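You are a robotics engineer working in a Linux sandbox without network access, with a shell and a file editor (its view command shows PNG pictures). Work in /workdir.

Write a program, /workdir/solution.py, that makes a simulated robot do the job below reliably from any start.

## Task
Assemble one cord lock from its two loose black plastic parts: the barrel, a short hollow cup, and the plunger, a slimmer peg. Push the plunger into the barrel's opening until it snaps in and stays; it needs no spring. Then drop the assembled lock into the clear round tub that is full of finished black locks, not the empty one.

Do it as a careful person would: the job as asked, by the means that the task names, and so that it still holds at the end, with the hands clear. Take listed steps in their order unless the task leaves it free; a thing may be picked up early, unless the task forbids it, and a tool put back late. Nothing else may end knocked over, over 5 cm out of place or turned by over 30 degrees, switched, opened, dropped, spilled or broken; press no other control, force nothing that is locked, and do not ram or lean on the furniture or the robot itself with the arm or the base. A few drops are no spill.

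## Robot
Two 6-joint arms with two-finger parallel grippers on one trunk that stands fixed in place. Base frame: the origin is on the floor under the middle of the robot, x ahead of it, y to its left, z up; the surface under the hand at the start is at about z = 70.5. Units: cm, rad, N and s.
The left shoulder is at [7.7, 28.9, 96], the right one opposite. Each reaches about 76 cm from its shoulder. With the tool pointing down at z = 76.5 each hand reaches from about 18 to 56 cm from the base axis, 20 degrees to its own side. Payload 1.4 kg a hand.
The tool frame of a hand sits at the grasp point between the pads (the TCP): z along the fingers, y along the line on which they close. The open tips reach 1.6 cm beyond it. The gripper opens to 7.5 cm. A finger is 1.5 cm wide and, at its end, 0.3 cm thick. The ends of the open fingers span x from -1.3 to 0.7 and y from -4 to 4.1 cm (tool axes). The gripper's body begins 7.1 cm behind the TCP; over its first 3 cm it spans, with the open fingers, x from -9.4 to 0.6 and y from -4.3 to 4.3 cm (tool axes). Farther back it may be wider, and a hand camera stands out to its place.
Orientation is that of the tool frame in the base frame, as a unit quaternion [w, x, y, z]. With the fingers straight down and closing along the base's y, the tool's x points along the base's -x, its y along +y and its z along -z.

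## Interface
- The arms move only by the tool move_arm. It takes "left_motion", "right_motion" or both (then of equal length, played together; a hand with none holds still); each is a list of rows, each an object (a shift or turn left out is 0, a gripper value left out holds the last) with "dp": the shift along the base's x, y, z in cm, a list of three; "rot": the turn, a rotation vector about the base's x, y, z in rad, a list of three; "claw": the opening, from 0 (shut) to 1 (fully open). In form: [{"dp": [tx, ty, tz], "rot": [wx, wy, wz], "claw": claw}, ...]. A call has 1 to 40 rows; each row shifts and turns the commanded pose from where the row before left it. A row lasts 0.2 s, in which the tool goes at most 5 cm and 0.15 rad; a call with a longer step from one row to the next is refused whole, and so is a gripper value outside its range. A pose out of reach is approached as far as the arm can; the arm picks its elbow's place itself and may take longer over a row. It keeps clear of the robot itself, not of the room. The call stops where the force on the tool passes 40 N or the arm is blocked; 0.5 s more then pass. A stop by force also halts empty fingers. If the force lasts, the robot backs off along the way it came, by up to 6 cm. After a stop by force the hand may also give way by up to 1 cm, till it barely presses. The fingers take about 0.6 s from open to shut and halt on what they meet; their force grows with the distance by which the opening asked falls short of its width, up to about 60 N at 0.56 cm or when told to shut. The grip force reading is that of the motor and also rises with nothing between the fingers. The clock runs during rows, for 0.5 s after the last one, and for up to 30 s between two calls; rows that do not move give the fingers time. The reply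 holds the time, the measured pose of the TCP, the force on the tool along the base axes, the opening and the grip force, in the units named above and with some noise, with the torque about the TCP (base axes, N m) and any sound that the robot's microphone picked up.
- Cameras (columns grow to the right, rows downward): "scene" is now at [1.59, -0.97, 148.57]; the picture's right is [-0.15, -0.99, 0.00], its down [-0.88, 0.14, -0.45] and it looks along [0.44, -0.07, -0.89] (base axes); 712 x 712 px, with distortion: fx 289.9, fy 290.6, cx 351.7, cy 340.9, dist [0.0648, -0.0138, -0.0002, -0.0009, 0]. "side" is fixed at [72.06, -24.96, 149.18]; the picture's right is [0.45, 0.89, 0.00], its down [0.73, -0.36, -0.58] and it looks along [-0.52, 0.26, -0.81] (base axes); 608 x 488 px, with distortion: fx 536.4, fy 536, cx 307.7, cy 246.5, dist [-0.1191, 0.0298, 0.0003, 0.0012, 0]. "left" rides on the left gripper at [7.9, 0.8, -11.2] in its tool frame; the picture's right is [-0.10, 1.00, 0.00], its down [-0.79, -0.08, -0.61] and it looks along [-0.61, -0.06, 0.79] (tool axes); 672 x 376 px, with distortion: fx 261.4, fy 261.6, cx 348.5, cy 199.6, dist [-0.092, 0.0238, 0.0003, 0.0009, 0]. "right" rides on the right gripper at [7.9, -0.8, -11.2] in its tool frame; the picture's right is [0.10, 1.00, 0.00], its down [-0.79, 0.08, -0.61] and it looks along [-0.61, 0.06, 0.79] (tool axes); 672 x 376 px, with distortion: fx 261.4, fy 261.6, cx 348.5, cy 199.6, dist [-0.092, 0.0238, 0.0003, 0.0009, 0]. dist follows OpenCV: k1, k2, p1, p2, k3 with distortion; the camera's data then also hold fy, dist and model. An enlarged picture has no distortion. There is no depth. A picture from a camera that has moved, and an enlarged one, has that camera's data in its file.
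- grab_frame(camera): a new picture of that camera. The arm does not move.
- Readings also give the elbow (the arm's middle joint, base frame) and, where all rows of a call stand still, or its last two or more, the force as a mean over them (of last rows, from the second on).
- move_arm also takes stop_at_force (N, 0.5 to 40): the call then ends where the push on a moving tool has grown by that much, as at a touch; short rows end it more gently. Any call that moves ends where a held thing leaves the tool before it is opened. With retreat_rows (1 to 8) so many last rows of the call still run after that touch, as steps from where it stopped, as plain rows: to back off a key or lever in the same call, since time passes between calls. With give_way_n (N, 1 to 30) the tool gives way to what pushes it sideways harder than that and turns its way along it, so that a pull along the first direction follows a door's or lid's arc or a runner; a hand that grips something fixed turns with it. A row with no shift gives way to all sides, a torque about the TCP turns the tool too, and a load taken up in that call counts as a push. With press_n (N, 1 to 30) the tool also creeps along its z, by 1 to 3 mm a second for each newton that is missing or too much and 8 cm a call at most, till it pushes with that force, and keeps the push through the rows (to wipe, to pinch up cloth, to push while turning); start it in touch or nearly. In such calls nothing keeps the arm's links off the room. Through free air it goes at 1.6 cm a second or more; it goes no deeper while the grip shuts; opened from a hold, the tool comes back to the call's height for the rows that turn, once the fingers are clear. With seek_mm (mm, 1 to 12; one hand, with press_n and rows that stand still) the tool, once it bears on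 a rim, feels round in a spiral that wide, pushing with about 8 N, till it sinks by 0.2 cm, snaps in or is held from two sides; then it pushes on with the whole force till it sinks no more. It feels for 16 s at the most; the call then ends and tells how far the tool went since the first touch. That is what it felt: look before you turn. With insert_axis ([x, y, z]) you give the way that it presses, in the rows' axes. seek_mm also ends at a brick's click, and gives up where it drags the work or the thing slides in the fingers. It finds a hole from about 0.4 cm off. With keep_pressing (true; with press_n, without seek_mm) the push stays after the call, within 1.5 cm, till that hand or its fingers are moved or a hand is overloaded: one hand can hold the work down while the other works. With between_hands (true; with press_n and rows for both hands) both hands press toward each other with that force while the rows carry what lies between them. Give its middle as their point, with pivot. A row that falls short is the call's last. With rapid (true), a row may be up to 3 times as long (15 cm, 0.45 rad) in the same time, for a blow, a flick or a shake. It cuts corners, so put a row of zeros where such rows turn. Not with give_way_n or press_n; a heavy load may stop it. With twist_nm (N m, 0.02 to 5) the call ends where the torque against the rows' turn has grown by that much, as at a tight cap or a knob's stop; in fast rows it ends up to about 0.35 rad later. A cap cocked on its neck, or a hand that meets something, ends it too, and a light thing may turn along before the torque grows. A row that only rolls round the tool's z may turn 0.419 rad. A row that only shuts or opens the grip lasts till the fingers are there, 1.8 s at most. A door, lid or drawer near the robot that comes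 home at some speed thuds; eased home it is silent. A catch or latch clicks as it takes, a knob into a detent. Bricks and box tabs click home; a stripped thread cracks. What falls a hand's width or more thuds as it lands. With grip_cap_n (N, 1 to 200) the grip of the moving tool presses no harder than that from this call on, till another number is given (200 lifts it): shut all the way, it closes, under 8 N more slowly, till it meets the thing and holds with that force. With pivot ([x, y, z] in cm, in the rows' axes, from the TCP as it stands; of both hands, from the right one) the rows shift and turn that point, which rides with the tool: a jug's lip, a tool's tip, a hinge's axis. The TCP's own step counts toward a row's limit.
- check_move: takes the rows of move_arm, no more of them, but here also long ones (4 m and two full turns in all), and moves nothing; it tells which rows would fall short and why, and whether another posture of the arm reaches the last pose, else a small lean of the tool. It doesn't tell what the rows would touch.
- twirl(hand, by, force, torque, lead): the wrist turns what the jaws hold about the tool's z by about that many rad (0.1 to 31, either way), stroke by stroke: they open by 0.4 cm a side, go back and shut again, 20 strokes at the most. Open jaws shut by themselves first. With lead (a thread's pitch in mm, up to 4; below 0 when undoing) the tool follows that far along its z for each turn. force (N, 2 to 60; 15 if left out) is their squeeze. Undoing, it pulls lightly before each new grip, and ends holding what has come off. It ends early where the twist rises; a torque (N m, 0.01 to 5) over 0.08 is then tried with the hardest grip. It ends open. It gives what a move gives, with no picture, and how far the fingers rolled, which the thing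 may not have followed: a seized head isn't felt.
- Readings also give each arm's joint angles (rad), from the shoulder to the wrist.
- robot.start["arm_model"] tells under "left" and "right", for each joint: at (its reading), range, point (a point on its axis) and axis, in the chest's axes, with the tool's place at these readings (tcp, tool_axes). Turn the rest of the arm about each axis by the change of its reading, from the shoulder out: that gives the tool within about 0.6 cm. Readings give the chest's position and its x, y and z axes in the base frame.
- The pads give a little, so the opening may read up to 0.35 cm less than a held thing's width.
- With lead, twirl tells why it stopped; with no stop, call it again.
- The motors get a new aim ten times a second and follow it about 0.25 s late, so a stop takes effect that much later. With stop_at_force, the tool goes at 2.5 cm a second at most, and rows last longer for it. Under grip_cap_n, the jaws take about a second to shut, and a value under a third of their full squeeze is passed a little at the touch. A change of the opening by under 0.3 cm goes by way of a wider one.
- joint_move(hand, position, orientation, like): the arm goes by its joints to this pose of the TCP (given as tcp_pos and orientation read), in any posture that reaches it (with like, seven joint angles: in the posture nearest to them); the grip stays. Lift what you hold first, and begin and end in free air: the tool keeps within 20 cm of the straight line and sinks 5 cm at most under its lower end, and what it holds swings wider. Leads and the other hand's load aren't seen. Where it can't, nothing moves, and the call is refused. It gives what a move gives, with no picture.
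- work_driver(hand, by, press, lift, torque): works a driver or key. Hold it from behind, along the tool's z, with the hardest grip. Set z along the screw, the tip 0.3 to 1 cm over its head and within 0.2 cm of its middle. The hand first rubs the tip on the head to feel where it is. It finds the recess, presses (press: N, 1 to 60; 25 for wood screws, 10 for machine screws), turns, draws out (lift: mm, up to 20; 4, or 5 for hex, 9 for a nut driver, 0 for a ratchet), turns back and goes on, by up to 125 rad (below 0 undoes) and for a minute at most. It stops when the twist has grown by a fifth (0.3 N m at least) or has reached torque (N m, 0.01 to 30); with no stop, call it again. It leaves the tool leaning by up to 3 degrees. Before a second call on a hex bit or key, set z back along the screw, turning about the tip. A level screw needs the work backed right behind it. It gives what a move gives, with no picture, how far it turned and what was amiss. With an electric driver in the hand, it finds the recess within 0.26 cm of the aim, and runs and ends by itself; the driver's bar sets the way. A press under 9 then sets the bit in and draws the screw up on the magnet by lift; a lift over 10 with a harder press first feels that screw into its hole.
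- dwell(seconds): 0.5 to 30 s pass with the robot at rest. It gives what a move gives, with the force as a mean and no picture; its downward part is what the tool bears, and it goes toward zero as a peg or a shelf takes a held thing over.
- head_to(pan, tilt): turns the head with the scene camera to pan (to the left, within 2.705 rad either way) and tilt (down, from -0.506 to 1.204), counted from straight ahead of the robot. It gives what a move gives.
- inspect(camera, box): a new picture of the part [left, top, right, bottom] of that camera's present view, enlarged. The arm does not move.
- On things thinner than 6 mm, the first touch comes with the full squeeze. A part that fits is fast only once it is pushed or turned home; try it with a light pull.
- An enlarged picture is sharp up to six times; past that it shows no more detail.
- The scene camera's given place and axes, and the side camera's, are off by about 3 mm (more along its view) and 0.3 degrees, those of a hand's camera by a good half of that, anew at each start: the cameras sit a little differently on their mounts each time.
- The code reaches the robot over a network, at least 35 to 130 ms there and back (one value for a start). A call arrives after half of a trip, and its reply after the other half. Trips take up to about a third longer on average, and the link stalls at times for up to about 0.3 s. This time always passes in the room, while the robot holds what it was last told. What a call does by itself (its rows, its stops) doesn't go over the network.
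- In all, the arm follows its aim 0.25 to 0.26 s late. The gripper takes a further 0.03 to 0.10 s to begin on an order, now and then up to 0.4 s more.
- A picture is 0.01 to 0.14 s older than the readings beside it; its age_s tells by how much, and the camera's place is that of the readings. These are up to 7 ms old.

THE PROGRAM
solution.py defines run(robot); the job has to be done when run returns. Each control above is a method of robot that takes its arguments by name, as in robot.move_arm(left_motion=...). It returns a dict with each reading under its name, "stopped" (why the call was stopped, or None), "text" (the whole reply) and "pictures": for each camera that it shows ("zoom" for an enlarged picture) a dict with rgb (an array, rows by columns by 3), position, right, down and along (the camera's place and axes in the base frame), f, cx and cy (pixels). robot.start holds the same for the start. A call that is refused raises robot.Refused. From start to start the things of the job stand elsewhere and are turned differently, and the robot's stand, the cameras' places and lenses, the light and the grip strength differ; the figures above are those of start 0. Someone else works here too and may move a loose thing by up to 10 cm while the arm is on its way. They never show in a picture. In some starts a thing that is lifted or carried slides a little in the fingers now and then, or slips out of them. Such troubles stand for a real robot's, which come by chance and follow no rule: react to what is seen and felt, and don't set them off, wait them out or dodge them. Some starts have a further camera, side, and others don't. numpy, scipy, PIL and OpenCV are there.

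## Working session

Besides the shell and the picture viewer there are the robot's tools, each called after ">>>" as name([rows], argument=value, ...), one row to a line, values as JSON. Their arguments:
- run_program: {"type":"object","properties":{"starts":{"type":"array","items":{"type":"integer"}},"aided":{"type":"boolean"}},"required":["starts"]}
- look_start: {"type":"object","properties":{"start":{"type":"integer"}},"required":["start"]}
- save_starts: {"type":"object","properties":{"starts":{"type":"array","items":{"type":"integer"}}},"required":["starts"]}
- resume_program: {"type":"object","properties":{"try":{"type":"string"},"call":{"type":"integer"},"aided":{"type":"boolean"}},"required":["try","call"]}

Start 0 reads:
time_s: 0.0
left_tcp_pos: [31.19, 11.47, 96.25]
left_orientation: [-0.001, 0.002, 1.0, -0.005]
left_wrist_force: [0.2, -0.1, -0.9]
left_moment: [-0.04, 0.0, 0.01]
left_gripper_width: 7.5
left_grip_force: 0.0
left_joint angles: [0.557, 0.295, 0.0, 1.555, 1.29, 1.564, 0.552]
left_elbow: [14.19, 24.91, 121.29]
right_tcp_pos: [30.39, -13.55, 101.72]
right_orientation: [0.0, -0.003, 1.0, 0.004]
right_wrist_force: [0.4, -0.9, -0.5]
right_moment: [0.04, 0.0, 0.01]
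right_gripper_width: 7.5
right_grip_force: 0.1
right_joint angles: [0.517, 0.236, 0.0, 1.412, 1.489, 1.564, 0.511]
right_elbow: [13.08, -25.99, 121.69]
chest position: [0.01, 0.0, 95.98]
chest axes: [[1.0, 0.0, 0.0], [0.0, 1.0, 0.0], [0.0, 0.0, 1.0]]
head pan, tilt: [-0.155, 1.107]
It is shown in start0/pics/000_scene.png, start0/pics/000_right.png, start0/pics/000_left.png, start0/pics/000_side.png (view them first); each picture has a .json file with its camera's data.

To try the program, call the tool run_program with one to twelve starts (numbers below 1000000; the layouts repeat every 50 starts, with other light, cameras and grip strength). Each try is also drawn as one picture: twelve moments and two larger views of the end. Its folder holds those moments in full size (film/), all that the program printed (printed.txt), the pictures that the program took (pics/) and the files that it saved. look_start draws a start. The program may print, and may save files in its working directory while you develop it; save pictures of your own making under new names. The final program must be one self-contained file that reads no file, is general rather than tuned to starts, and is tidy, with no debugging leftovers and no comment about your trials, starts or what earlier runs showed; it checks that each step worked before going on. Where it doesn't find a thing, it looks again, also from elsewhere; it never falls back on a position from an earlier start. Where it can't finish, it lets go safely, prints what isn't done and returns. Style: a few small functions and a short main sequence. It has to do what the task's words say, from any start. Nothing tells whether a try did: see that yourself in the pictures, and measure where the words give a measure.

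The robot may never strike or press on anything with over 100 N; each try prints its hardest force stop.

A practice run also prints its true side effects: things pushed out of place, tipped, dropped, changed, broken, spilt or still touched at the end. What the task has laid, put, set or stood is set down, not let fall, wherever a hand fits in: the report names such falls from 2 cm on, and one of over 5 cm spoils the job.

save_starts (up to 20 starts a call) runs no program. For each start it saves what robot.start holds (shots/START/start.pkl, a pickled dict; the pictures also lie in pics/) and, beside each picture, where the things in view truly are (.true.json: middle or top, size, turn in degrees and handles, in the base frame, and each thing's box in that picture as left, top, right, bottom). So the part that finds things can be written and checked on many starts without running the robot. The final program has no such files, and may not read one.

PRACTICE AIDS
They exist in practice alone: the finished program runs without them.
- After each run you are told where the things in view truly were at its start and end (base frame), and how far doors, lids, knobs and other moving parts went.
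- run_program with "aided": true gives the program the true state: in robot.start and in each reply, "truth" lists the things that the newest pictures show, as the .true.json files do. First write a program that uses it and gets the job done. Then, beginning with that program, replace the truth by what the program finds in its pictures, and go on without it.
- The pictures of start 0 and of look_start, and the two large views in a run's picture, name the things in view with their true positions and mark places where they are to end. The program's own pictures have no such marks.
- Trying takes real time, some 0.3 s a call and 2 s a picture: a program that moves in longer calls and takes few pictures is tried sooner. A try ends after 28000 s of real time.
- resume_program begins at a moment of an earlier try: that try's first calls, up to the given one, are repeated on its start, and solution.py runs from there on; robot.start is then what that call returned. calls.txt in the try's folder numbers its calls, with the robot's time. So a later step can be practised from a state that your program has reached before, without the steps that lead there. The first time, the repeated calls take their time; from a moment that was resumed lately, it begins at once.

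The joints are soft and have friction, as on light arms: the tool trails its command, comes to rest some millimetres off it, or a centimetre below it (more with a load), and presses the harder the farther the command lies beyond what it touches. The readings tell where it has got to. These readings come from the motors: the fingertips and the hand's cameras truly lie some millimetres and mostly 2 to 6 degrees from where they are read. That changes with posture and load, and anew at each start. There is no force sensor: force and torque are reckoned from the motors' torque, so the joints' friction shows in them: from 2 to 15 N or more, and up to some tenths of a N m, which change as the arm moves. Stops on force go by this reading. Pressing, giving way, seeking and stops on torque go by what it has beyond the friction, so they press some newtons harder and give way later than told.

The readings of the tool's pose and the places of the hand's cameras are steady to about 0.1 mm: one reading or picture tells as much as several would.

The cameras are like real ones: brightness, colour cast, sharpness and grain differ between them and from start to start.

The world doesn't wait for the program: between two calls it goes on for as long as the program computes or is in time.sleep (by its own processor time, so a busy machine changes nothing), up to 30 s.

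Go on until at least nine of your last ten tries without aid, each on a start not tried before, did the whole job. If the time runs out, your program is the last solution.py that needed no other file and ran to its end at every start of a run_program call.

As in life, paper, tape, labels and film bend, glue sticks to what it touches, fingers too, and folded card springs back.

```bash
cd /workdir; ls -laR . | head -50; cat start0/pics/*.json; nproc; free -g; python3 -c "import cv2, scipy, numpy; print(cv2.__version__, scipy.__version__, numpy.__version__)"; pip list 2>/dev/null
```

```text
.:
total 16
drwxr-xr-x  4 agent agent 4096 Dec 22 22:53 .
drwxr-xr-x 22 root  root  4096 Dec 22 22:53 ..
drwxr-xr-x  2 agent agent 4096 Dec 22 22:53 pics
drwxr-xr-x  3 agent agent 4096 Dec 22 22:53 start0

./pics:
total 8
drwxr-xr-x 2 agent agent 4096 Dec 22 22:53 .
drwxr-xr-x 4 agent agent 4096 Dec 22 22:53 ..

./start0:
total 12
drwxr-xr-x 3 agent agent 4096 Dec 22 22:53 .
drwxr-xr-x 4 agent agent 4096 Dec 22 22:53 ..
drwxr-xr-x 2 agent agent 4096 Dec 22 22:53 pics

./start0/pics:
total 1764
drwxr-xr-x 2 agent agent   4096 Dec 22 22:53 .
drwxr-xr-x 3 agent agent   4096 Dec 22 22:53 ..
-rw-r--r-- 1 agent agent    273 Jan  1  1970 000_left.json
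-rw-r--r-- 1 agent agent 319965 Jan  1  1970 000_left.png
-rw-r--r-- 1 agent agent    271 Jan  1  1970 000_right.json
-rw-r--r-- 1 agent agent 340741 Jan  1  1970 000_right.png
-rw-r--r-- 1 agent agent    276 Jan  1  1970 000_scene.json
-rw-r--r-- 1 agent agent 662633 Jan  1  1970 000_scene.png
-rw-r--r-- 1 agent agent    274 Jan  1  1970 000_side.json
-rw-r--r-- 1 agent agent 449646 Jan  1  1970 000_side.png
{"position": [23.26, 12.4, 107.49], "right": [0.1031, 0.9946, -0.0107], "down": [0.7871, -0.075, 0.6122], "along": [0.6081, -0.0715, -0.7906], "f": 261.4, "cx": 348.5, "cy": 199.6, "fy": 261.6, "dist": [-0.092, 0.0238, 0.0003, 0.0009, 0], "model": "radial", "age_s": 0.122}{"position": [22.47, -14.41, 112.9], "right": [-0.1014, 0.9949, 0.0056], "down": [0.7859, 0.0767, 0.6136], "along": [0.61, 0.0666, -0.7896], "f": 261.4, "cx": 348.5, "cy": 199.6, "fy": 261.6, "dist": [-0.092, 0.0238, 0.0003, 0.0009, 0], "model": "radial", "age_s": 0.108}{"position": [1.59, -0.97, 148.57], "right": [-0.1549, -0.9879, 0.0], "down": [-0.8834, 0.1385, -0.4476], "along": [0.4422, -0.0693, -0.8942], "f": 289.9, "cx": 351.7, "cy": 340.9, "fy": 290.6, "dist": [0.0648, -0.0138, -0.0002, -0.0009, 0], "model": "radial", "age_s": 0.119}{"position": [72.06, -24.96, 149.18], "right": [0.4465, 0.8948, 0.0], "down": [0.7262, -0.3624, -0.5843], "along": [-0.5228, 0.2609, -0.8116], "f": 536.4, "cx": 307.7, "cy": 246.5, "fy": 536.0, "dist": [-0.1191, 0.0298, 0.0003, 0.0012, 0], "model": "radial", "age_s": 0.133}2
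               total        used        free      shared  buff/cache   available
Mem:               3           0           3           0           0           3
Swap:              0           0           0
4.12.0 1.16.1 2.3.5
```

View /workdir/start0/pics/000_scene.png

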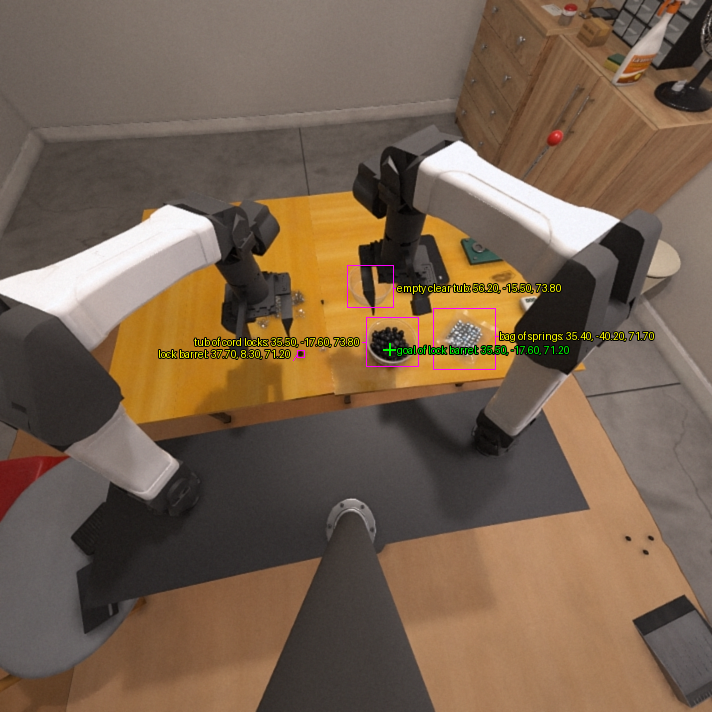

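View /workdir/start0/pics/000_right.png

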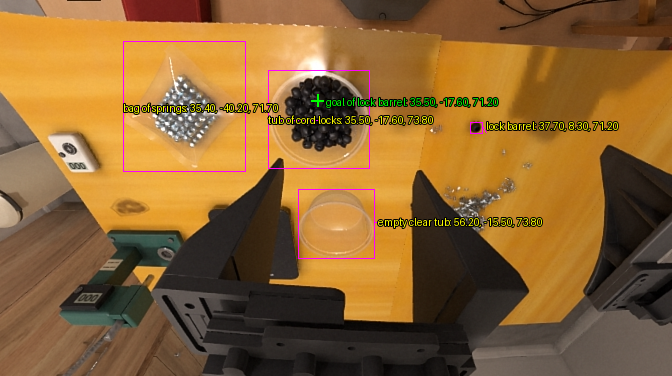

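View /workdir/start0/pics/000_left.png

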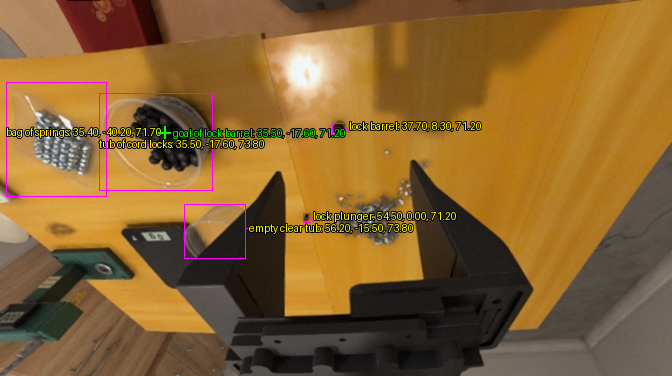

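View /workdir/start0/pics/000_side.png

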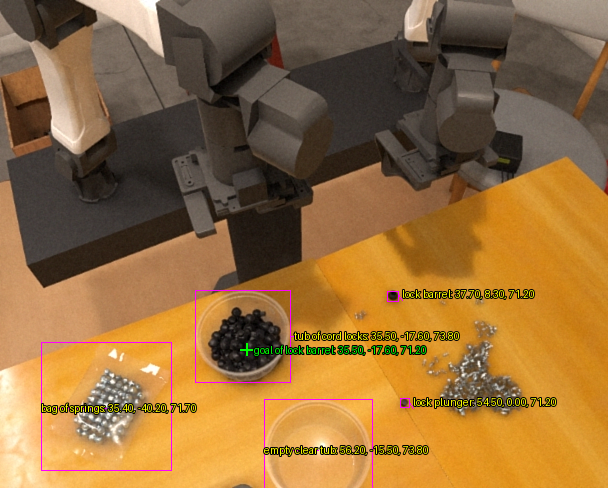

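>>> save_starts(starts=[0,1,2,3,4,5,6,7,8,9,10,11,12,13,14,15,16,17,18,19])

```text
shots/0: start.pkl, pics/000_scene.true.json, pics/000_right.true.json, pics/000_left.true.json, pics/000_side.true.json
shots/1: start.pkl, pics/000_scene.true.json, pics/000_right.true.json, pics/000_left.true.json, pics/000_side.true.json
shots/2: start.pkl, pics/000_scene.true.json, pics/000_right.true.json, pics/000_left.true.json, pics/000_side.true.json
shots/3: start.pkl, pics/000_scene.true.json, pics/000_right.true.json, pics/000_left.true.json, pics/000_side.true.json
shots/4: start.pkl, pics/000_scene.true.json, pics/000_right.true.json, pics/000_left.true.json, pics/000_side.true.json
shots/5: start.pkl, pics/000_scene.true.json, pics/000_right.true.json, pics/000_left.true.json, pics/000_side.true.json
shots/6: start.pkl, pics/000_scene.true.json, pics/000_right.true.json, pics/000_left.true.json, pics/000_side.true.json
shots/7: start.pkl, pics/000_scene.true.json, pics/000_right.true.json, pics/000_left.true.json, pics/000_side.true.json
shots/8: start.pkl, pics/000_scene.true.json, pics/000_right.true.json, pics/000_left.true.json, pics/000_side.true.json
shots/9: start.pkl, pics/000_scene.true.json, pics/000_right.true.json, pics/000_left.true.json, pics/000_side.true.json
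shots/10: start.pkl, pics/000_scene.true.json, pics/000_right.true.json, pics/000_left.true.json, pics/000_side.true.json
shots/11: start.pkl, pics/000_scene.true.json, pics/000_right.true.json, pics/000_left.true.json, pics/000_side.true.json
shots/12: start.pkl, pics/000_scene.true.json, pics/000_right.true.json, pics/000_left.true.json, pics/000_side.true.json
shots/13: start.pkl, pics/000_scene.true.json, pics/000_right.true.json, pics/000_left.true.json, pics/000_side.true.json
shots/14: start.pkl, pics/000_scene.true.json, pics/000_right.true.json, pics/000_left.true.json, pics/000_side.true.json
shots/15: start.pkl, pics/000_scene.true.json, pics/000_right.true.json, pics/000_left.true.json, pics/000_side.true.json
shots/16: start.pkl, pics/000_scene.true.json, pics/000_right.true.json, pics/000_left.true.json, pics/000_side.true.json
shots/17: start.pkl, pics/000_scene.true.json, pics/000_right.true.json, pics/000_left.true.json, pics/000_side.true.json
shots/18: start.pkl, pics/000_scene.true.json, pics/000_right.true.json, pics/000_left.true.json, pics/000_side.true.json
shots/19: start.pkl, pics/000_scene.true.json, pics/000_right.true.json, pics/000_left.true.json, pics/000_side.true.json
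```

```bash
cd /workdir; ls shots/0 shots/0/pics; cat shots/0/pics/000_left.true.json; echo; python3 -c "
import pickle
s=pickle.load(open('shots/0/start.pkl','rb'))
for k,v in s.items():
    if k=='pictures':
        for c,p in v.items(): print(c,{a:(b if a!='rgb' else b.shape) for a,b in p.items()})
    else: print(k,repr(v))
"
```

```text
shots/0:
pics
start.pkl

shots/0/pics:
000_left.json
000_left.png
000_left.true.json
000_right.json
000_right.png
000_right.true.json
000_scene.json
000_scene.png
000_scene.true.json
000_side.json
000_side.png
000_side.true.json
{"time_s": 0.0, "things": [{"name": "lock barrel", "centre": [37.7, 8.3, 71.2], "size": [1.8, 1.8, 1.5], "yaw": -54.0, "tilt": 0, "foot_top_z": [70.5, 72.0], "box": [332, 123, 345, 135]}, {"name": "tub of cord locks", "centre": [35.5, -17.6, 73.8], "size": [13.4, 13.1, 6.6], "yaw": -137.0, "tilt": 0, "foot_top_z": [70.5, 77.1], "box": [99, 93, 212, 190]}, {"name": "lock plunger", "centre": [54.5, 0.0, 71.2], "size": [1.1, 1.0, 1.5], "yaw": -90.0, "tilt": 0, "foot_top_z": [70.5, 72.0], "box": [303, 213, 309, 222]}, {"name": "empty clear tub", "centre": [56.2, -15.5, 73.8], "size": [13.4, 13.1, 6.6], "yaw": -90.0, "tilt": 0, "foot_top_z": [70.5, 77.1], "box": [184, 204, 245, 258]}, {"name": "bag of springs", "centre": [35.4, -40.2, 71.7], "corners": [[45.6, -42.1, 72.3], [34.6, -29.8, 72.3], [25.1, -38.3, 72.2], [36.2, -50.6, 72.3]], "top_z": 73.0, "box": [6, 82, 106, 196]}]}
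stopped None
text 'time_s: 0.0\nleft_tcp_pos: [31.19, 11.47, 96.25]\nleft_orientation: [-0.001, 0.002, 1.0, -0.005]\nleft_wrist_force: [0.2, -0.1, -0.9]\nleft_moment: [-0.04, 0.0, 0.01]\nleft_gripper_width: 7.5\nleft_grip_force: 0.0\nleft_joint angles: [0.557, 0.295, 0.0, 1.555, 1.29, 1.564, 0.552]\nleft_elbow: [14.19, 24.91, 121.29]\nright_tcp_pos: [30.39, -13.55, 101.72]\nright_orientation: [0.0, -0.003, 1.0, 0.004]\nright_wrist_force: [0.4, -0.9, -0.5]\nright_moment: [0.04, 0.0, 0.01]\nright_gripper_width: 7.5\nright_grip_force: 0.1\nright_joint angles: [0.517, 0.236, 0.0, 1.412, 1.489, 1.564, 0.511]\nright_elbow: [13.08, -25.99, 121.69]\nchest position: [0.01, 0.0, 95.98]\nchest axes: [[1.0, 0.0, 0.0], [0.0, 1.0, 0.0], [0.0, 0.0, 1.0]]\nhead pan, tilt: [-0.155, 1.107]'
time_s 0.0
left_tcp_pos [31.19, 11.47, 96.25]
left_orientation [-0.001, 0.002, 1.0, -0.005]
left_wrist_force [0.2, -0.1, -0.9]
left_moment [-0.04, 0.0, 0.01]
left_gripper_width 7.5
left_grip_force 0.0
left_joint angles [0.557, 0.295, 0.0, 1.555, 1.29, 1.564, 0.552]
left_elbow [14.19, 24.91, 121.29]
right_tcp_pos [30.39, -13.55, 101.72]
right_orientation [0.0, -0.003, 1.0, 0.004]
right_wrist_force [0.4, -0.9, -0.5]
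right_moment [0.04, 0.0, 0.01]
right_gripper_width 7.5
right_grip_force 0.1
right_joint angles [0.517, 0.236, 0.0, 1.412, 1.489, 1.564, 0.511]
right_elbow [13.08, -25.99, 121.69]
chest position [0.01, 0.0, 95.98]
chest axes [[1.0, 0.0, 0.0], [0.0, 1.0, 0.0], [0.0, 0.0, 1.0]]
head pan, tilt [-0.155, 1.107]
scene {'position': array([  1.59,  -0.97, 148.57]), 'right': array([-0.1549, -0.9879,  0.    ]), 'down': array([-0.8834,  0.1385, -0.4476]), 'along': array([ 0.4422, -0.0693, -0.8942]), 'f': 289.9, 'cx': 351.7, 'cy': 340.9, 'fy': 290.6, 'dist': array([ 0.0648, -0.0138, -0.0002, -0.0009,  0.    ]), 'model': 'radial', 'age_s': 0.119, 'rgb': (712, 712, 3)}
right {'position': array([ 22.47, -14.41, 112.9 ]), 'right': array([-0.1014,  0.9949,  0.0056]), 'down': array([0.7859, 0.0767, 0.6136]), 'along': array([ 0.61  ,  0.0666, -0.7896]), 'f': 261.4, 'cx': 348.5, 'cy': 199.6, 'fy': 261.6, 'dist': array([-0.092 ,  0.0238,  0.0003,  0.0009,  0.    ]), 'model': 'radial', 'age_s': 0.108, 'rgb': (376, 672, 3)}
left {'position': array([ 23.26,  12.4 , 107.49]), 'right': array([ 0.1031,  0.9946, -0.0107]), 'down': array([ 0.7871, -0.075 ,  0.6122]), 'along': array([ 0.6081, -0.0715, -0.7906]), 'f': 261.4, 'cx': 348.5, 'cy': 199.6, 'fy': 261.6, 'dist': array([-0.092 ,  0.0238,  0.0003,  0.0009,  0.    ]), 'model': 'radial', 'age_s': 0.122, 'rgb': (376, 672, 3)}
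side {'position': array([ 72.06, -24.96, 149.18]), 'right': array([0.4465, 0.8948, 0.    ]), 'down': array([ 0.7262, -0.3624, -0.5843]), 'along': array([-0.5228,  0.2609, -0.8116]), 'f': 536.4, 'cx': 307.7, 'cy': 246.5, 'fy': 536.0, 'dist': array([-0.1191,  0.0298,  0.0003,  0.0012,  0.    ]), 'model': 'radial', 'age_s': 0.133, 'rgb': (488, 608, 3)}
arm_model {'left': {'at': [0.55624, 0.29409, 0.0, 1.55596, 1.28893, 1.56294, 0.55222], 'range': [[-2.58309, 3.01942], [-1.53589, 2.05949], [0.0, 0.0], [0.03491, 3.05433], [-1.53589, 1.53589], [0.03491, 3.10669], [-2.05949, 2.05949]], 'point': [[6.0, 30.0, -4.09], [7.7, 28.94, 0.0], [7.7, 28.94, 0.0], [14.2, 24.9, 25.27], [35.6, 11.59, 24.28], [38.97, 9.5, 16.89], [35.61, 11.56, 13.35]], 'axis': [[0.0, 0.0, -1.0], [0.528, 0.8492, 0.0], [0.0, 0.0, 0.0], [0.528, 0.8492, 0.0], [0.528, 0.8492, 0.0], [0.8492, -0.528, 0.0026], [0.0019, 0.008, 1.0]], 'slides': [False, False, False, False, False, False, False], 'tcp': [31.19, 11.47, 0.26], 'tool_axes': [[-1.0, 0.004, 0.0019], [0.004, 1.0, -0.008], [-0.0019, -0.008, -1.0]]}, 'right': {'at': [0.51644, 0.23579, 0.0, 1.41284, 1.48824, 1.56364, 0.51121], 'range': [[-2.58309, 3.01942], [-1.53589, 2.05949], [0.0, 0.0], [0.03491, 3.05433], [-1.53589, 1.53589], [0.03491, 3.10669], [-2.05949, 2.05949]], 'point': [[6.0, -30.0, -4.09], [7.74, -29.01, 0.0], [7.74, -29.01, 0.0], [13.1, -25.96, 25.67], [34.75, -13.67, 29.74], [38.21, -11.7, 22.36], [34.78, -13.62, 18.81]], 'axis': [[0.0, 0.0, 1.0], [-0.4939, 0.8695, 0.0], [0.0, 0.0, 0.0], [-0.4939, 0.8695, 0.0], [-0.4939, 0.8695, 0.0], [-0.8695, -0.4939, -0.0047], [0.0005, 0.0086, -1.0]], 'slides': [False, False, False, False, False, False, False], 'tcp': [30.39, -13.54, 5.71], 'tool_axes': [[-1.0, -0.0054, -0.0006], [-0.0054, 1.0, 0.0086], [0.0005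, 0.0086, -1.0]]}}
```

>>> save_starts(starts=[20,21,22,23,24,25,26,27,28,29,30,31,32,33,34,35,36,37,38,39])

```text
shots/20: start.pkl, pics/000_scene.true.json, pics/000_right.true.json, pics/000_left.true.json, pics/000_side.true.json
shots/21: start.pkl, pics/000_scene.true.json, pics/000_right.true.json, pics/000_left.true.json, pics/000_side.true.json
shots/22: start.pkl, pics/000_scene.true.json, pics/000_right.true.json, pics/000_left.true.json, pics/000_side.true.json
shots/23: start.pkl, pics/000_scene.true.json, pics/000_right.true.json, pics/000_left.true.json, pics/000_side.true.json
shots/24: start.pkl, pics/000_scene.true.json, pics/000_right.true.json, pics/000_left.true.json, pics/000_side.true.json
shots/25: start.pkl, pics/000_scene.true.json, pics/000_right.true.json, pics/000_left.true.json, pics/000_side.true.json
shots/26: start.pkl, pics/000_scene.true.json, pics/000_right.true.json, pics/000_left.true.json, pics/000_side.true.json
shots/27: start.pkl, pics/000_scene.true.json, pics/000_right.true.json, pics/000_left.true.json, pics/000_side.true.json
shots/28: start.pkl, pics/000_scene.true.json, pics/000_right.true.json, pics/000_left.true.json, pics/000_side.true.json
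shots/29: start.pkl, pics/000_scene.true.json, pics/000_right.true.json, pics/000_left.true.json, pics/000_side.true.json
shots/30: start.pkl, pics/000_scene.true.json, pics/000_right.true.json, pics/000_left.true.json, pics/000_side.true.json
shots/31: start.pkl, pics/000_scene.true.json, pics/000_right.true.json, pics/000_left.true.json, pics/000_side.true.json
shots/32: start.pkl, pics/000_scene.true.json, pics/000_right.true.json, pics/000_left.true.json, pics/000_side.true.json
shots/33: start.pkl, pics/000_scene.true.json, pics/000_right.true.json, pics/000_left.true.json, pics/000_side.true.json
shots/34: start.pkl, pics/000_scene.true.json, pics/000_right.true.json, pics/000_left.true.json, pics/000_side.true.json
shots/35: start.pkl, pics/000_scene.true.json, pics/000_right.true.json, pics/000_left.true.json, pics/000_side.true.json
shots/36: start.pkl, pics/000_scene.true.json, pics/000_right.true.json, pics/000_left.true.json, pics/000_side.true.json
shots/37: start.pkl, pics/000_scene.true.json, pics/000_right.true.json, pics/000_left.true.json, pics/000_side.true.json
shots/38: start.pkl, pics/000_scene.true.json, pics/000_right.true.json, pics/000_left.true.json, pics/000_side.true.json
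shots/39: start.pkl, pics/000_scene.true.json, pics/000_right.true.json, pics/000_left.true.json, pics/000_side.true.json
```

```bash
cd /workdir; cat > summ.py <<'E'
import pickle, json, glob
for i in range(40):
    s=pickle.load(open(f'shots/{i}/start.pkl','rb'))
    th={}
    for f in glob.glob(f'shots/{i}/pics/*.true.json'):
        for t in json.load(open(f))['things']: th[t['name']]=t
    print(i, list(s['pictures']), s['left_tcp_pos'], s['right_tcp_pos'], s['head pan, tilt'], s['chest position'])
    for n in sorted(th):
        t=th[n]
        print('    ',n,t['centre'],t.get('size'),t.get('yaw'),t.get('tilt'),t.get('foot_top_z'))
E
python3 summ.py | head -150
```

```text
0 ['scene', 'right', 'left', 'side'] [31.19, 11.47, 96.25] [30.39, -13.55, 101.72] [-0.155, 1.107] [0.01, 0.0, 95.98]
     bag of springs [35.4, -40.2, 71.7] None None None None
     empty clear tub [56.2, -15.5, 73.8] [13.4, 13.1, 6.6] -90.0 0 [70.5, 77.1]
     lock barrel [37.7, 8.3, 71.2] [1.8, 1.8, 1.5] -54.0 0 [70.5, 72.0]
     lock plunger [54.5, 0.0, 71.2] [1.1, 1.0, 1.5] -90.0 0 [70.5, 72.0]
     tub of cord locks [35.5, -17.6, 73.8] [13.4, 13.1, 6.6] -137.0 0 [70.5, 77.1]
1 ['scene', 'right', 'left', 'side'] [26.15, 7.51, 101.73] [32.13, -22.82, 96.17] [-0.375, 1.026] [-0.0, 0.01, 96.0]
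     bag of springs [45.4, -45.2, 71.7] None None None None
     empty clear tub [66.2, -20.5, 73.8] [13.4, 13.1, 6.6] -90.0 0 [70.5, 77.1]
     lock barrel [66.6, 3.7, 71.2] [1.8, 1.8, 1.5] 132.0 0 [70.5, 72.0]
     lock plunger [64.5, -5.0, 71.2] [1.1, 1.0, 1.5] -90.0 0 [70.5, 72.0]
     tub of cord locks [41.3, -19.6, 73.8] [13.4, 13.1, 6.6] -46.0 0 [70.5, 77.1]
2 ['scene', 'right', 'left', 'side'] [24.36, 48.45, 99.9] [31.93, -10.16, 96.3] [0.115, 1.175] [0.02, -0.0, 96.0]
     bag of springs [45.4, -35.2, 71.7] None None None None
     empty clear tub [66.2, -10.5, 73.8] [13.4, 13.1, 6.6] -90.0 0 [70.5, 77.1]
     lock barrel [43.3, 19.8, 71.2] [1.8, 1.8, 1.5] -150.0 0 [70.5, 72.0]
     lock plunger [64.5, 5.0, 71.2] [1.1, 1.0, 1.5] -90.0 0 [70.5, 72.0]
     tub of cord locks [40.0, -8.5, 73.8] [13.4, 13.1, 6.6] -97.0 0 [70.5, 77.1]
3 ['scene', 'right', 'left', 'side'] [25.23, 10.28, 101.22] [30.2, -14.23, 101.01] [-0.401, 1.155] [0.01, 0.0, 96.0]
     bag of springs [45.4, -40.2, 71.7] None None None None
     lock barrel [58.0, 4.7, 71.2] [1.8, 1.8, 1.5] 105.0 0 [70.5, 72.0]
     tub of cord locks [47.7, -18.1, 73.8] [13.4, 13.1, 6.6] 145.0 0 [70.5, 77.1]
4 ['scene', 'right', 'left', 'side'] [31.77, 10.43, 96.25] [35.24, -17.86, 96.17] [-0.384, 1.082] [-0.01, 0.01, 96.0]
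     bag of springs [35.4, -40.2, 71.7] None None None None
     empty clear tub [56.2, -15.5, 73.8] [13.4, 13.1, 6.6] -90.0 0 [70.5, 77.1]
     kitchen scale [65.5, -33.5, 71.4] [17.0, 22.0, 1.8] -90.0 0 [70.5, 72.3]
     kitchen scale tare button [56.9, -39.0, 72.4] None None None None
     lock barrel [36.3, 8.5, 71.2] [1.8, 1.8, 1.5] -168.0 0 [70.5, 72.0]
     lock plunger [54.5, 0.0, 71.2] [1.1, 1.0, 1.5] -90.0 0 [70.5, 72.0]
     tub of cord locks [31.3, -12.5, 73.8] [13.4, 13.1, 6.6] -119.0 0 [70.5, 77.1]
5 ['scene', 'right', 'left', 'side'] [28.21, 43.31, 96.06] [33.43, -20.91, 96.19] [-0.529, 0.979] [0.02, -0.01, 96.0]
     bag of springs [35.4, -45.2, 71.7] None None None None
     empty clear tub [56.2, -20.5, 73.8] [13.4, 13.1, 6.6] -90.0 0 [70.5, 77.1]
     kitchen scale [65.5, -38.5, 71.4] [17.0, 22.0, 1.8] -90.0 0 [70.5, 72.3]
     kitchen scale tare button [56.9, -44.0, 72.4] None None None None
     lock barrel [47.0, 4.2, 71.2] [1.8, 1.8, 1.5] -146.0 0 [70.5, 72.0]
     lock plunger [54.5, -5.0, 71.2] [1.1, 1.0, 1.5] -90.0 0 [70.5, 72.0]
     tub of cord locks [31.4, -17.3, 73.8] [13.4, 13.1, 6.6] 167.0 0 [70.5, 77.1]
6 ['scene', 'right', 'left', 'side'] [27.06, 45.02, 101.34] [34.58, -19.07, 96.19] [-0.154, 0.948] [0.03, -0.0, 96.0]
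     bag of springs [45.4, -40.2, 71.7] None None None None
     empty clear tub [66.2, -15.5, 73.8] [13.4, 13.1, 6.6] -90.0 0 [70.5, 77.1]
     kitchen scale tare button [66.9, -39.0, 72.4] None None None None
     lock barrel [52.2, 9.8, 71.2] [1.8, 1.8, 1.5] 107.0 0 [70.5, 72.0]
     lock plunger [64.5, 0.0, 71.2] [1.1, 1.0, 1.5] -90.0 0 [70.5, 72.0]
     tub of cord locks [45.5, -18.9, 73.8] [13.4, 13.1, 6.6] 124.0 0 [70.5, 77.1]
7 ['scene', 'right', 'left', 'side'] [31.83, 10.53, 96.23] [34.9, -18.47, 96.22] [-0.269, 1.0] [0.02, 0.01, 95.98]
     bag of springs [40.4, -45.2, 71.7] None None None None
     empty clear tub [61.2, -20.5, 73.8] [13.4, 13.1, 6.6] -90.0 0 [70.5, 77.1]
     kitchen scale tare button [61.9, -44.0, 72.4] None None None None
     lock barrel [46.5, 16.9, 71.2] [1.8, 1.8, 1.5] -141.0 0 [70.5, 72.0]
     lock plunger [59.5, -5.0, 71.2] [1.1, 1.0, 1.5] -90.0 0 [70.5, 72.0]
     tub of cord locks [38.7, -21.6, 73.8] [13.4, 13.1, 6.6] 93.0 0 [70.5, 77.1]
8 ['scene', 'right', 'left', 'side'] [34.83, 18.39, 96.24] [30.28, -13.59, 96.21] [0.052, 0.913] [0.02, 0.01, 96.0]
     bag of springs [45.4, -40.2, 71.7] None None None None
     empty clear tub [66.2, -15.5, 73.8] [13.4, 13.1, 6.6] -90.0 0 [70.5, 77.1]
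     lock barrel [55.1, 14.3, 71.2] [1.8, 1.8, 1.5] -124.0 0 [70.5, 72.0]
     lock plunger [64.5, 0.0, 71.2] [1.1, 1.0, 1.5] -90.0 0 [70.5, 72.0]
     tub of cord locks [39.1, -15.5, 73.8] [13.4, 13.1, 6.6] -92.0 0 [70.5, 77.1]
9 ['scene', 'right', 'left', 'side'] [31.39, 10.85, 96.27] [30.49, -13.32, 96.21] [-0.361, 0.993] [-0.01, 0.01, 96.01]
     bag of springs [40.4, -45.2, 71.7] None None None None
     empty clear tub [61.2, -20.5, 73.8] [13.4, 13.1, 6.6] -90.0 0 [70.5, 77.1]
     lock barrel [36.0, 9.6, 71.2] [1.8, 1.8, 1.5] -129.0 0 [70.5, 72.0]
     lock plunger [59.5, -5.0, 71.2] [1.1, 1.0, 1.5] -90.0 0 [70.5, 72.0]
     tub of cord locks [38.6, -12.1, 73.8] [13.4, 13.1, 6.6] 90.0 0 [70.5, 77.1]
10 ['scene', 'right', 'left', 'side'] [32.37, 8.53, 96.28] [30.16, -14.31, 96.2] [-0.312, 1.201] [0.0, 0.01, 95.99]
     bag of springs [35.4, -40.2, 71.7] None None None None
     empty clear tub [56.2, -15.5, 73.8] [13.4, 13.1, 6.6] -90.0 0 [70.5, 77.1]
     kitchen scale tare button [56.9, -39.0, 72.4] None None None None
     lock barrel [46.5, 2.6, 71.2] [1.8, 1.8, 1.5] -172.0 0 [70.5, 72.0]
     lock plunger [54.5, 0.0, 71.2] [1.1, 1.0, 1.5] -90.0 0 [70.5, 72.0]
     tub of cord locks [37.2, -10.6, 73.8] [13.4, 13.1, 6.6] -151.0 0 [70.5, 77.1]
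11 ['scene', 'right', 'left', 'side'] [30.8, 13.1, 98.82] [28.96, -16.65, 101.7] [0.042, 0.941] [0.01, -0.03, 96.0]
     bag of springs [40.4, -40.2, 71.7] None None None None
     empty clear tub [61.2, -15.5, 73.8] [13.4, 13.1, 6.6] -90.0 0 [70.5, 77.1]
     lock barrel [51.2, 7.7, 71.2] [1.8, 1.8, 1.5] 156.0 0 [70.5, 72.0]
     lock plunger [59.5, 0.0, 71.2] [1.1, 1.0, 1.5] -90.0 0 [70.5, 72.0]
     tub of cord locks [37.9, -16.4, 73.8] [13.4, 13.1, 6.6] 19.0 0 [70.5, 77.1]
12 ['scene', 'right', 'left', 'side'] [31.55, 10.98, 96.23] [34.32, -19.91, 96.23] [-0.438, 0.97] [0.01, 0.01, 96.0]
     bag of springs [40.4, -40.2, 71.7] None None None None
     empty clear tub [61.2, -15.5, 73.8] [13.4, 13.1, 6.6] -90.0 0 [70.5, 77.1]
     kitchen scale tare button [61.9, -39.0, 72.4] None None None None
     lock barrel [34.3, 6.9, 71.2] [1.8, 1.8, 1.5] -176.0 0 [70.5, 72.0]
     lock plunger [59.5, 0.0, 71.2] [1.1, 1.0, 1.5] -90.0 0 [70.5, 72.0]
     tub of cord locks [35.0, -11.9, 73.8] [13.4, 13.1, 6.6] -75.0 0 [70.5, 77.1]
13 ['scene', 'right', 'left', 'side'] [23.92, 49.3, 96.12] [31.84, -9.75, 96.24] [-0.07, 1.037] [-0.01, -0.01, 95.99]
     bag of springs [40.4, -35.2, 71.7] None None None None
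     empty clear tub [61.2, -10.5, 73.8] [13.4, 13.1, 6.6] -90.0 0 [70.5, 77.1]
     lock barrel [53.2, 26.4, 71.2] [1.8, 1.8, 1.5] 99.0 0 [70.5, 72.0]
     lock plunger [59.5, 5.0, 71.2] [1.1, 1.0, 1.5] -90.0 0 [70.5, 72.0]
     tub of cord locks [39.7, -10.4, 73.8] [13.4, 13.1, 6.6] -114.0 0 [70.5, 77.1]
14 ['scene', 'right', 'left', 'side'] [29.65, 15.17, 100.2] [30.41, -13.36, 96.2] [-0.164, 1.026] [-0.0, -0.01, 96.0]
     bag of springs [35.4, -35.2, 71.7] None None None None
     empty clear tub [56.2, -10.5, 73.8] [13.4, 13.1, 6.6] -90.0 0 [70.5, 77.1]
     kitchen scale tare button [56.9, -34.0, 72.4] None None None None
     lock barrel [55.9, 10.3, 71.2] [1.8, 1.8, 1.5] -125.0 0 [70.5, 72.0]
     lock plunger [54.5, 5.0, 71.2] [1.1, 1.0, 1.5] -90.0 0 [70.5, 72.0]
     tub of cord locks [36.8, -11.6, 73.8] [13.4, 13.1, 6.6] 121.0 0 [70.5, 77.1]
15 ['scene', 'right', 'left', 'side'] [28.17, 43.42, 98.11] [35.07, -18.17, 96.21] [-0.063, 0.867] [-0.02, -0.0, 96.01]
     bag of springs [40.4, -40.2, 71.7] None None None None
     empty clear tub [61.2, -15.5, 73.8] [13.4, 13.1, 6.6] -90.0 0 [70.5, 77.1]
     kitchen scale tare button [61.9, -39.0, 72.4] None None None None
     lock barrel [55.2, 2.4, 71.2] [1.8, 1.8, 1.5] -102.0 0 [70.5, 72.0]
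     lock plunger [59.5, 0.0, 71.2] [1.1, 1.0, 1.5] -90.0 0 [70.5, 72.0]
     tub of cord locks [46.2, -16.1, 73.8] [13.4, 13.1, 6.6] 86.0 0 [70.5, 77.1]
16 ['scene', 'right', 'left', 'side'] [27.36, 1.43, 96.28] [30.39, -25.12, 96.19] [-0.429, 1.187] [-0.02, -0.01, 95.99]
     bag of springs [40.4, -45.2, 71.7] None None None None
     empty clear tub [61.2, -20.5, 73.8] [13.4, 13.1, 6.6] -90.0 0 [70.5, 77.1]
     kitchen scale tare button [61.9, -44.0, 72.4] None None None None
     lock barrel [44.7, -7.4, 71.2] [1.8, 1.8, 1.5] 24.0 0 [70.5, 72.0]
     lock plunger [59.5, -5.0, 71.2] [1.1, 1.0, 1.5] -90.0 0 [70.5, 72.0]
     tub of cord locks [40.6, -25.1, 73.8] [13.4, 13.1, 6.6] 32.0 0 [70.5, 77.1]
17 ['scene', 'right', 'left', 'side'] [31.2, 11.51, 96.24] [31.19, -11.9, 96.2] [-0.195, 0.941] [-0.01, 0.0, 96.01]
     bag of springs [40.4, -40.2, 71.7] None None None None
     empty clear tub [61.2, -15.5, 73.8] [13.4, 13.1, 6.6] -90.0 0 [70.5, 77.1]
     lock barrel [42.4, 20.0, 71.2] [1.8, 1.8, 1.5] 0.0 0 [70.5, 72.0]
     lock plunger [59.5, 0.0, 71.2] [1.1, 1.0, 1.5] -90.0 0 [70.5, 72.0]
     tub of cord locks [45.8, -20.7, 73.8] [13.4, 13.1, 6.6] -176.0 0 [70.5, 77.1]
18 ['scene', 'right', 'left', 'side'] [30.25, 14.25, 96.22] [29.52, -15.35, 102.86] [-0.155, 1.0] [-0.02, 0.0, 96.0]
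     bag of springs [45.4, -35.2, 71.7] None None None None
     lock barrel [50.8, 5.6, 71.2] [1.8, 1.8, 1.5] -117.0 0 [70.5, 72.0]
     lock plunger [64.5, 5.0, 71.2] [1.1, 1.0, 1.5] -90.0 0 [70.5, 72.0]
     tub of cord locks [45.9, -10.3, 73.8] [13.4, 13.1, 6.6] 131.0 0 [70.5, 77.1]
19 ['scene', 'right', 'left', 'side'] [29.06, 16.35, 99.46] [25.91, -8.84, 101.16] [-0.099, 1.201] [0.01, 0.0, 95.99]
     bag of springs [35.4, -40.2, 71.7] None None None None
     empty clear tub [56.2, -15.5, 73.8] [13.4, 13.1, 6.6] -90.0 0 [70.5, 77.1]
     lock barrel [33.2, 17.6, 71.2] [1.8, 1.8, 1.5] -94.0 0 [70.5, 72.0]
     lock plunger [54.5, 0.0, 71.2] [1.1, 1.0, 1.5] -90.0 0 [70.5, 72.0]
     tub of cord locks [31.6, -13.7, 73.8] [13.4, 13.1, 6.6] -136.0 0 [70.5, 77.1]
20 ['scene', 'right', 'left', 'side'] [25.48, 10.07, 101.19] [30.63, -13.03, 96.21] [0.019, 1.061] [-0.01, 0.01, 96.0]
     bag of springs [40.4, -40.2, 71.7] None None None None
     empty clear tub [61.2, -15.5, 73.8] [13.4, 13.1, 6.6] -90.0 0 [70.5, 77.1]
     lock barrel [60.2, 8.4, 71.2] [1.8, 1.8, 1.5] 85.0 0 [70.5, 72.0]
     lock plunger [59.5, 0.0, 71.2] [1.1, 1.0, 1.5] -90.0 0 [70.5, 72.0]
     tub of cord locks [39.1, -9.5, 73.8] [13.4, 13.1, 6.6] 145.0 0 [70.5, 77.1]
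21 ['scene', 'right', 'left', 'side'] [30.82, 12.72, 99.53] [28.34, -17.56, 100.42] [-0.222, 1.108] [-0.0, 0.01, 96.0]
     bag of springs [35.4, -45.2, 71.7] None None None None
     empty clear tub [56.2, -20.5, 73.8] [13.4, 13.1, 6.6] -90.0 0 [70.5, 77.1]
     lock barrel [38.1, 10.9, 71.2] [1.8, 1.8, 1.5] 77.0 0 [70.5, 72.0]
     lock plunger [54.5, -5.0, 71.2] [1.1, 1.0, 1.5] -90.0 0 [70.5, 72.0]
     tub of cord locks [40.0, -15.7, 73.8] [13.4, 13.1, 6.6] -91.0 0 [70.5, 77.1]
22 ['scene', 'right', 'left', 'side'] [27.03, 4.4, 96.26] [27.84, -18.13, 102.78] [-0.504, 1.058] [-0.0, 0.0, 96.0]
     bag of springs [40.4, -45.2, 71.7] None None None None
     lock barrel [59.8, 0.0, 71.2] [1.8, 1.8, 1.5] 129.0 0 [70.5, 72.0]
     lock plunger [59.5, -5.0, 71.2] [1.1, 1.0, 1.5] -90.0 0 [70.5, 72.0]
     tub of cord locks [38.0, -24.3, 73.8] [13.4, 13.1, 6.6] 38.0 0 [70.5, 77.1]
23 ['scene', 'right', 'left', 'side'] [30.91, 12.11, 100.14] [30.76, -12.64, 96.21] [0.056, 1.134] [0.02, -0.01, 96.0]
     bag of springs [40.4, -45.2, 71.7] None None None None
     empty clear tub [61.2, -20.5, 73.8] [13.4, 13.1, 6.6] -90.0 0 [70.5, 77.1]
     lock barrel [51.6, 7.4, 71.2] [1.8, 1.8, 1.5] -180.0 0 [70.5, 72.0]
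     lock plunger [59.5, -5.0, 71.2] [1.1, 1.0, 1.5] -90.0 0 [70.5, 72.0]Exception ignored on flushing sys.stdout:
BrokenPipeError: [Errno 32] Broken pipe
```

```bash
cd /workdir; mkdir -p v; cat > mont.py <<'E'
import pickle, cv2, numpy as np
for g in range(4):
    ims=[]
    for i in range(g*9,g*9+9):
        s=pickle.load(open(f'shots/{i}/start.pkl','rb'))
        im=s['pictures']['scene']['rgb'][100:500,60:660,::-1].copy()
        cv2.putText(im,str(i),(5,25),0,1,(0,255,0),2)
        ims.append(im)
    cv2.imwrite(f'v/m{g}.png',np.vstack([np.hstack(ims[k*3:k*3+3]) for k in range(3)]))
E
python3 mont.py
```

```text
(no output)
```

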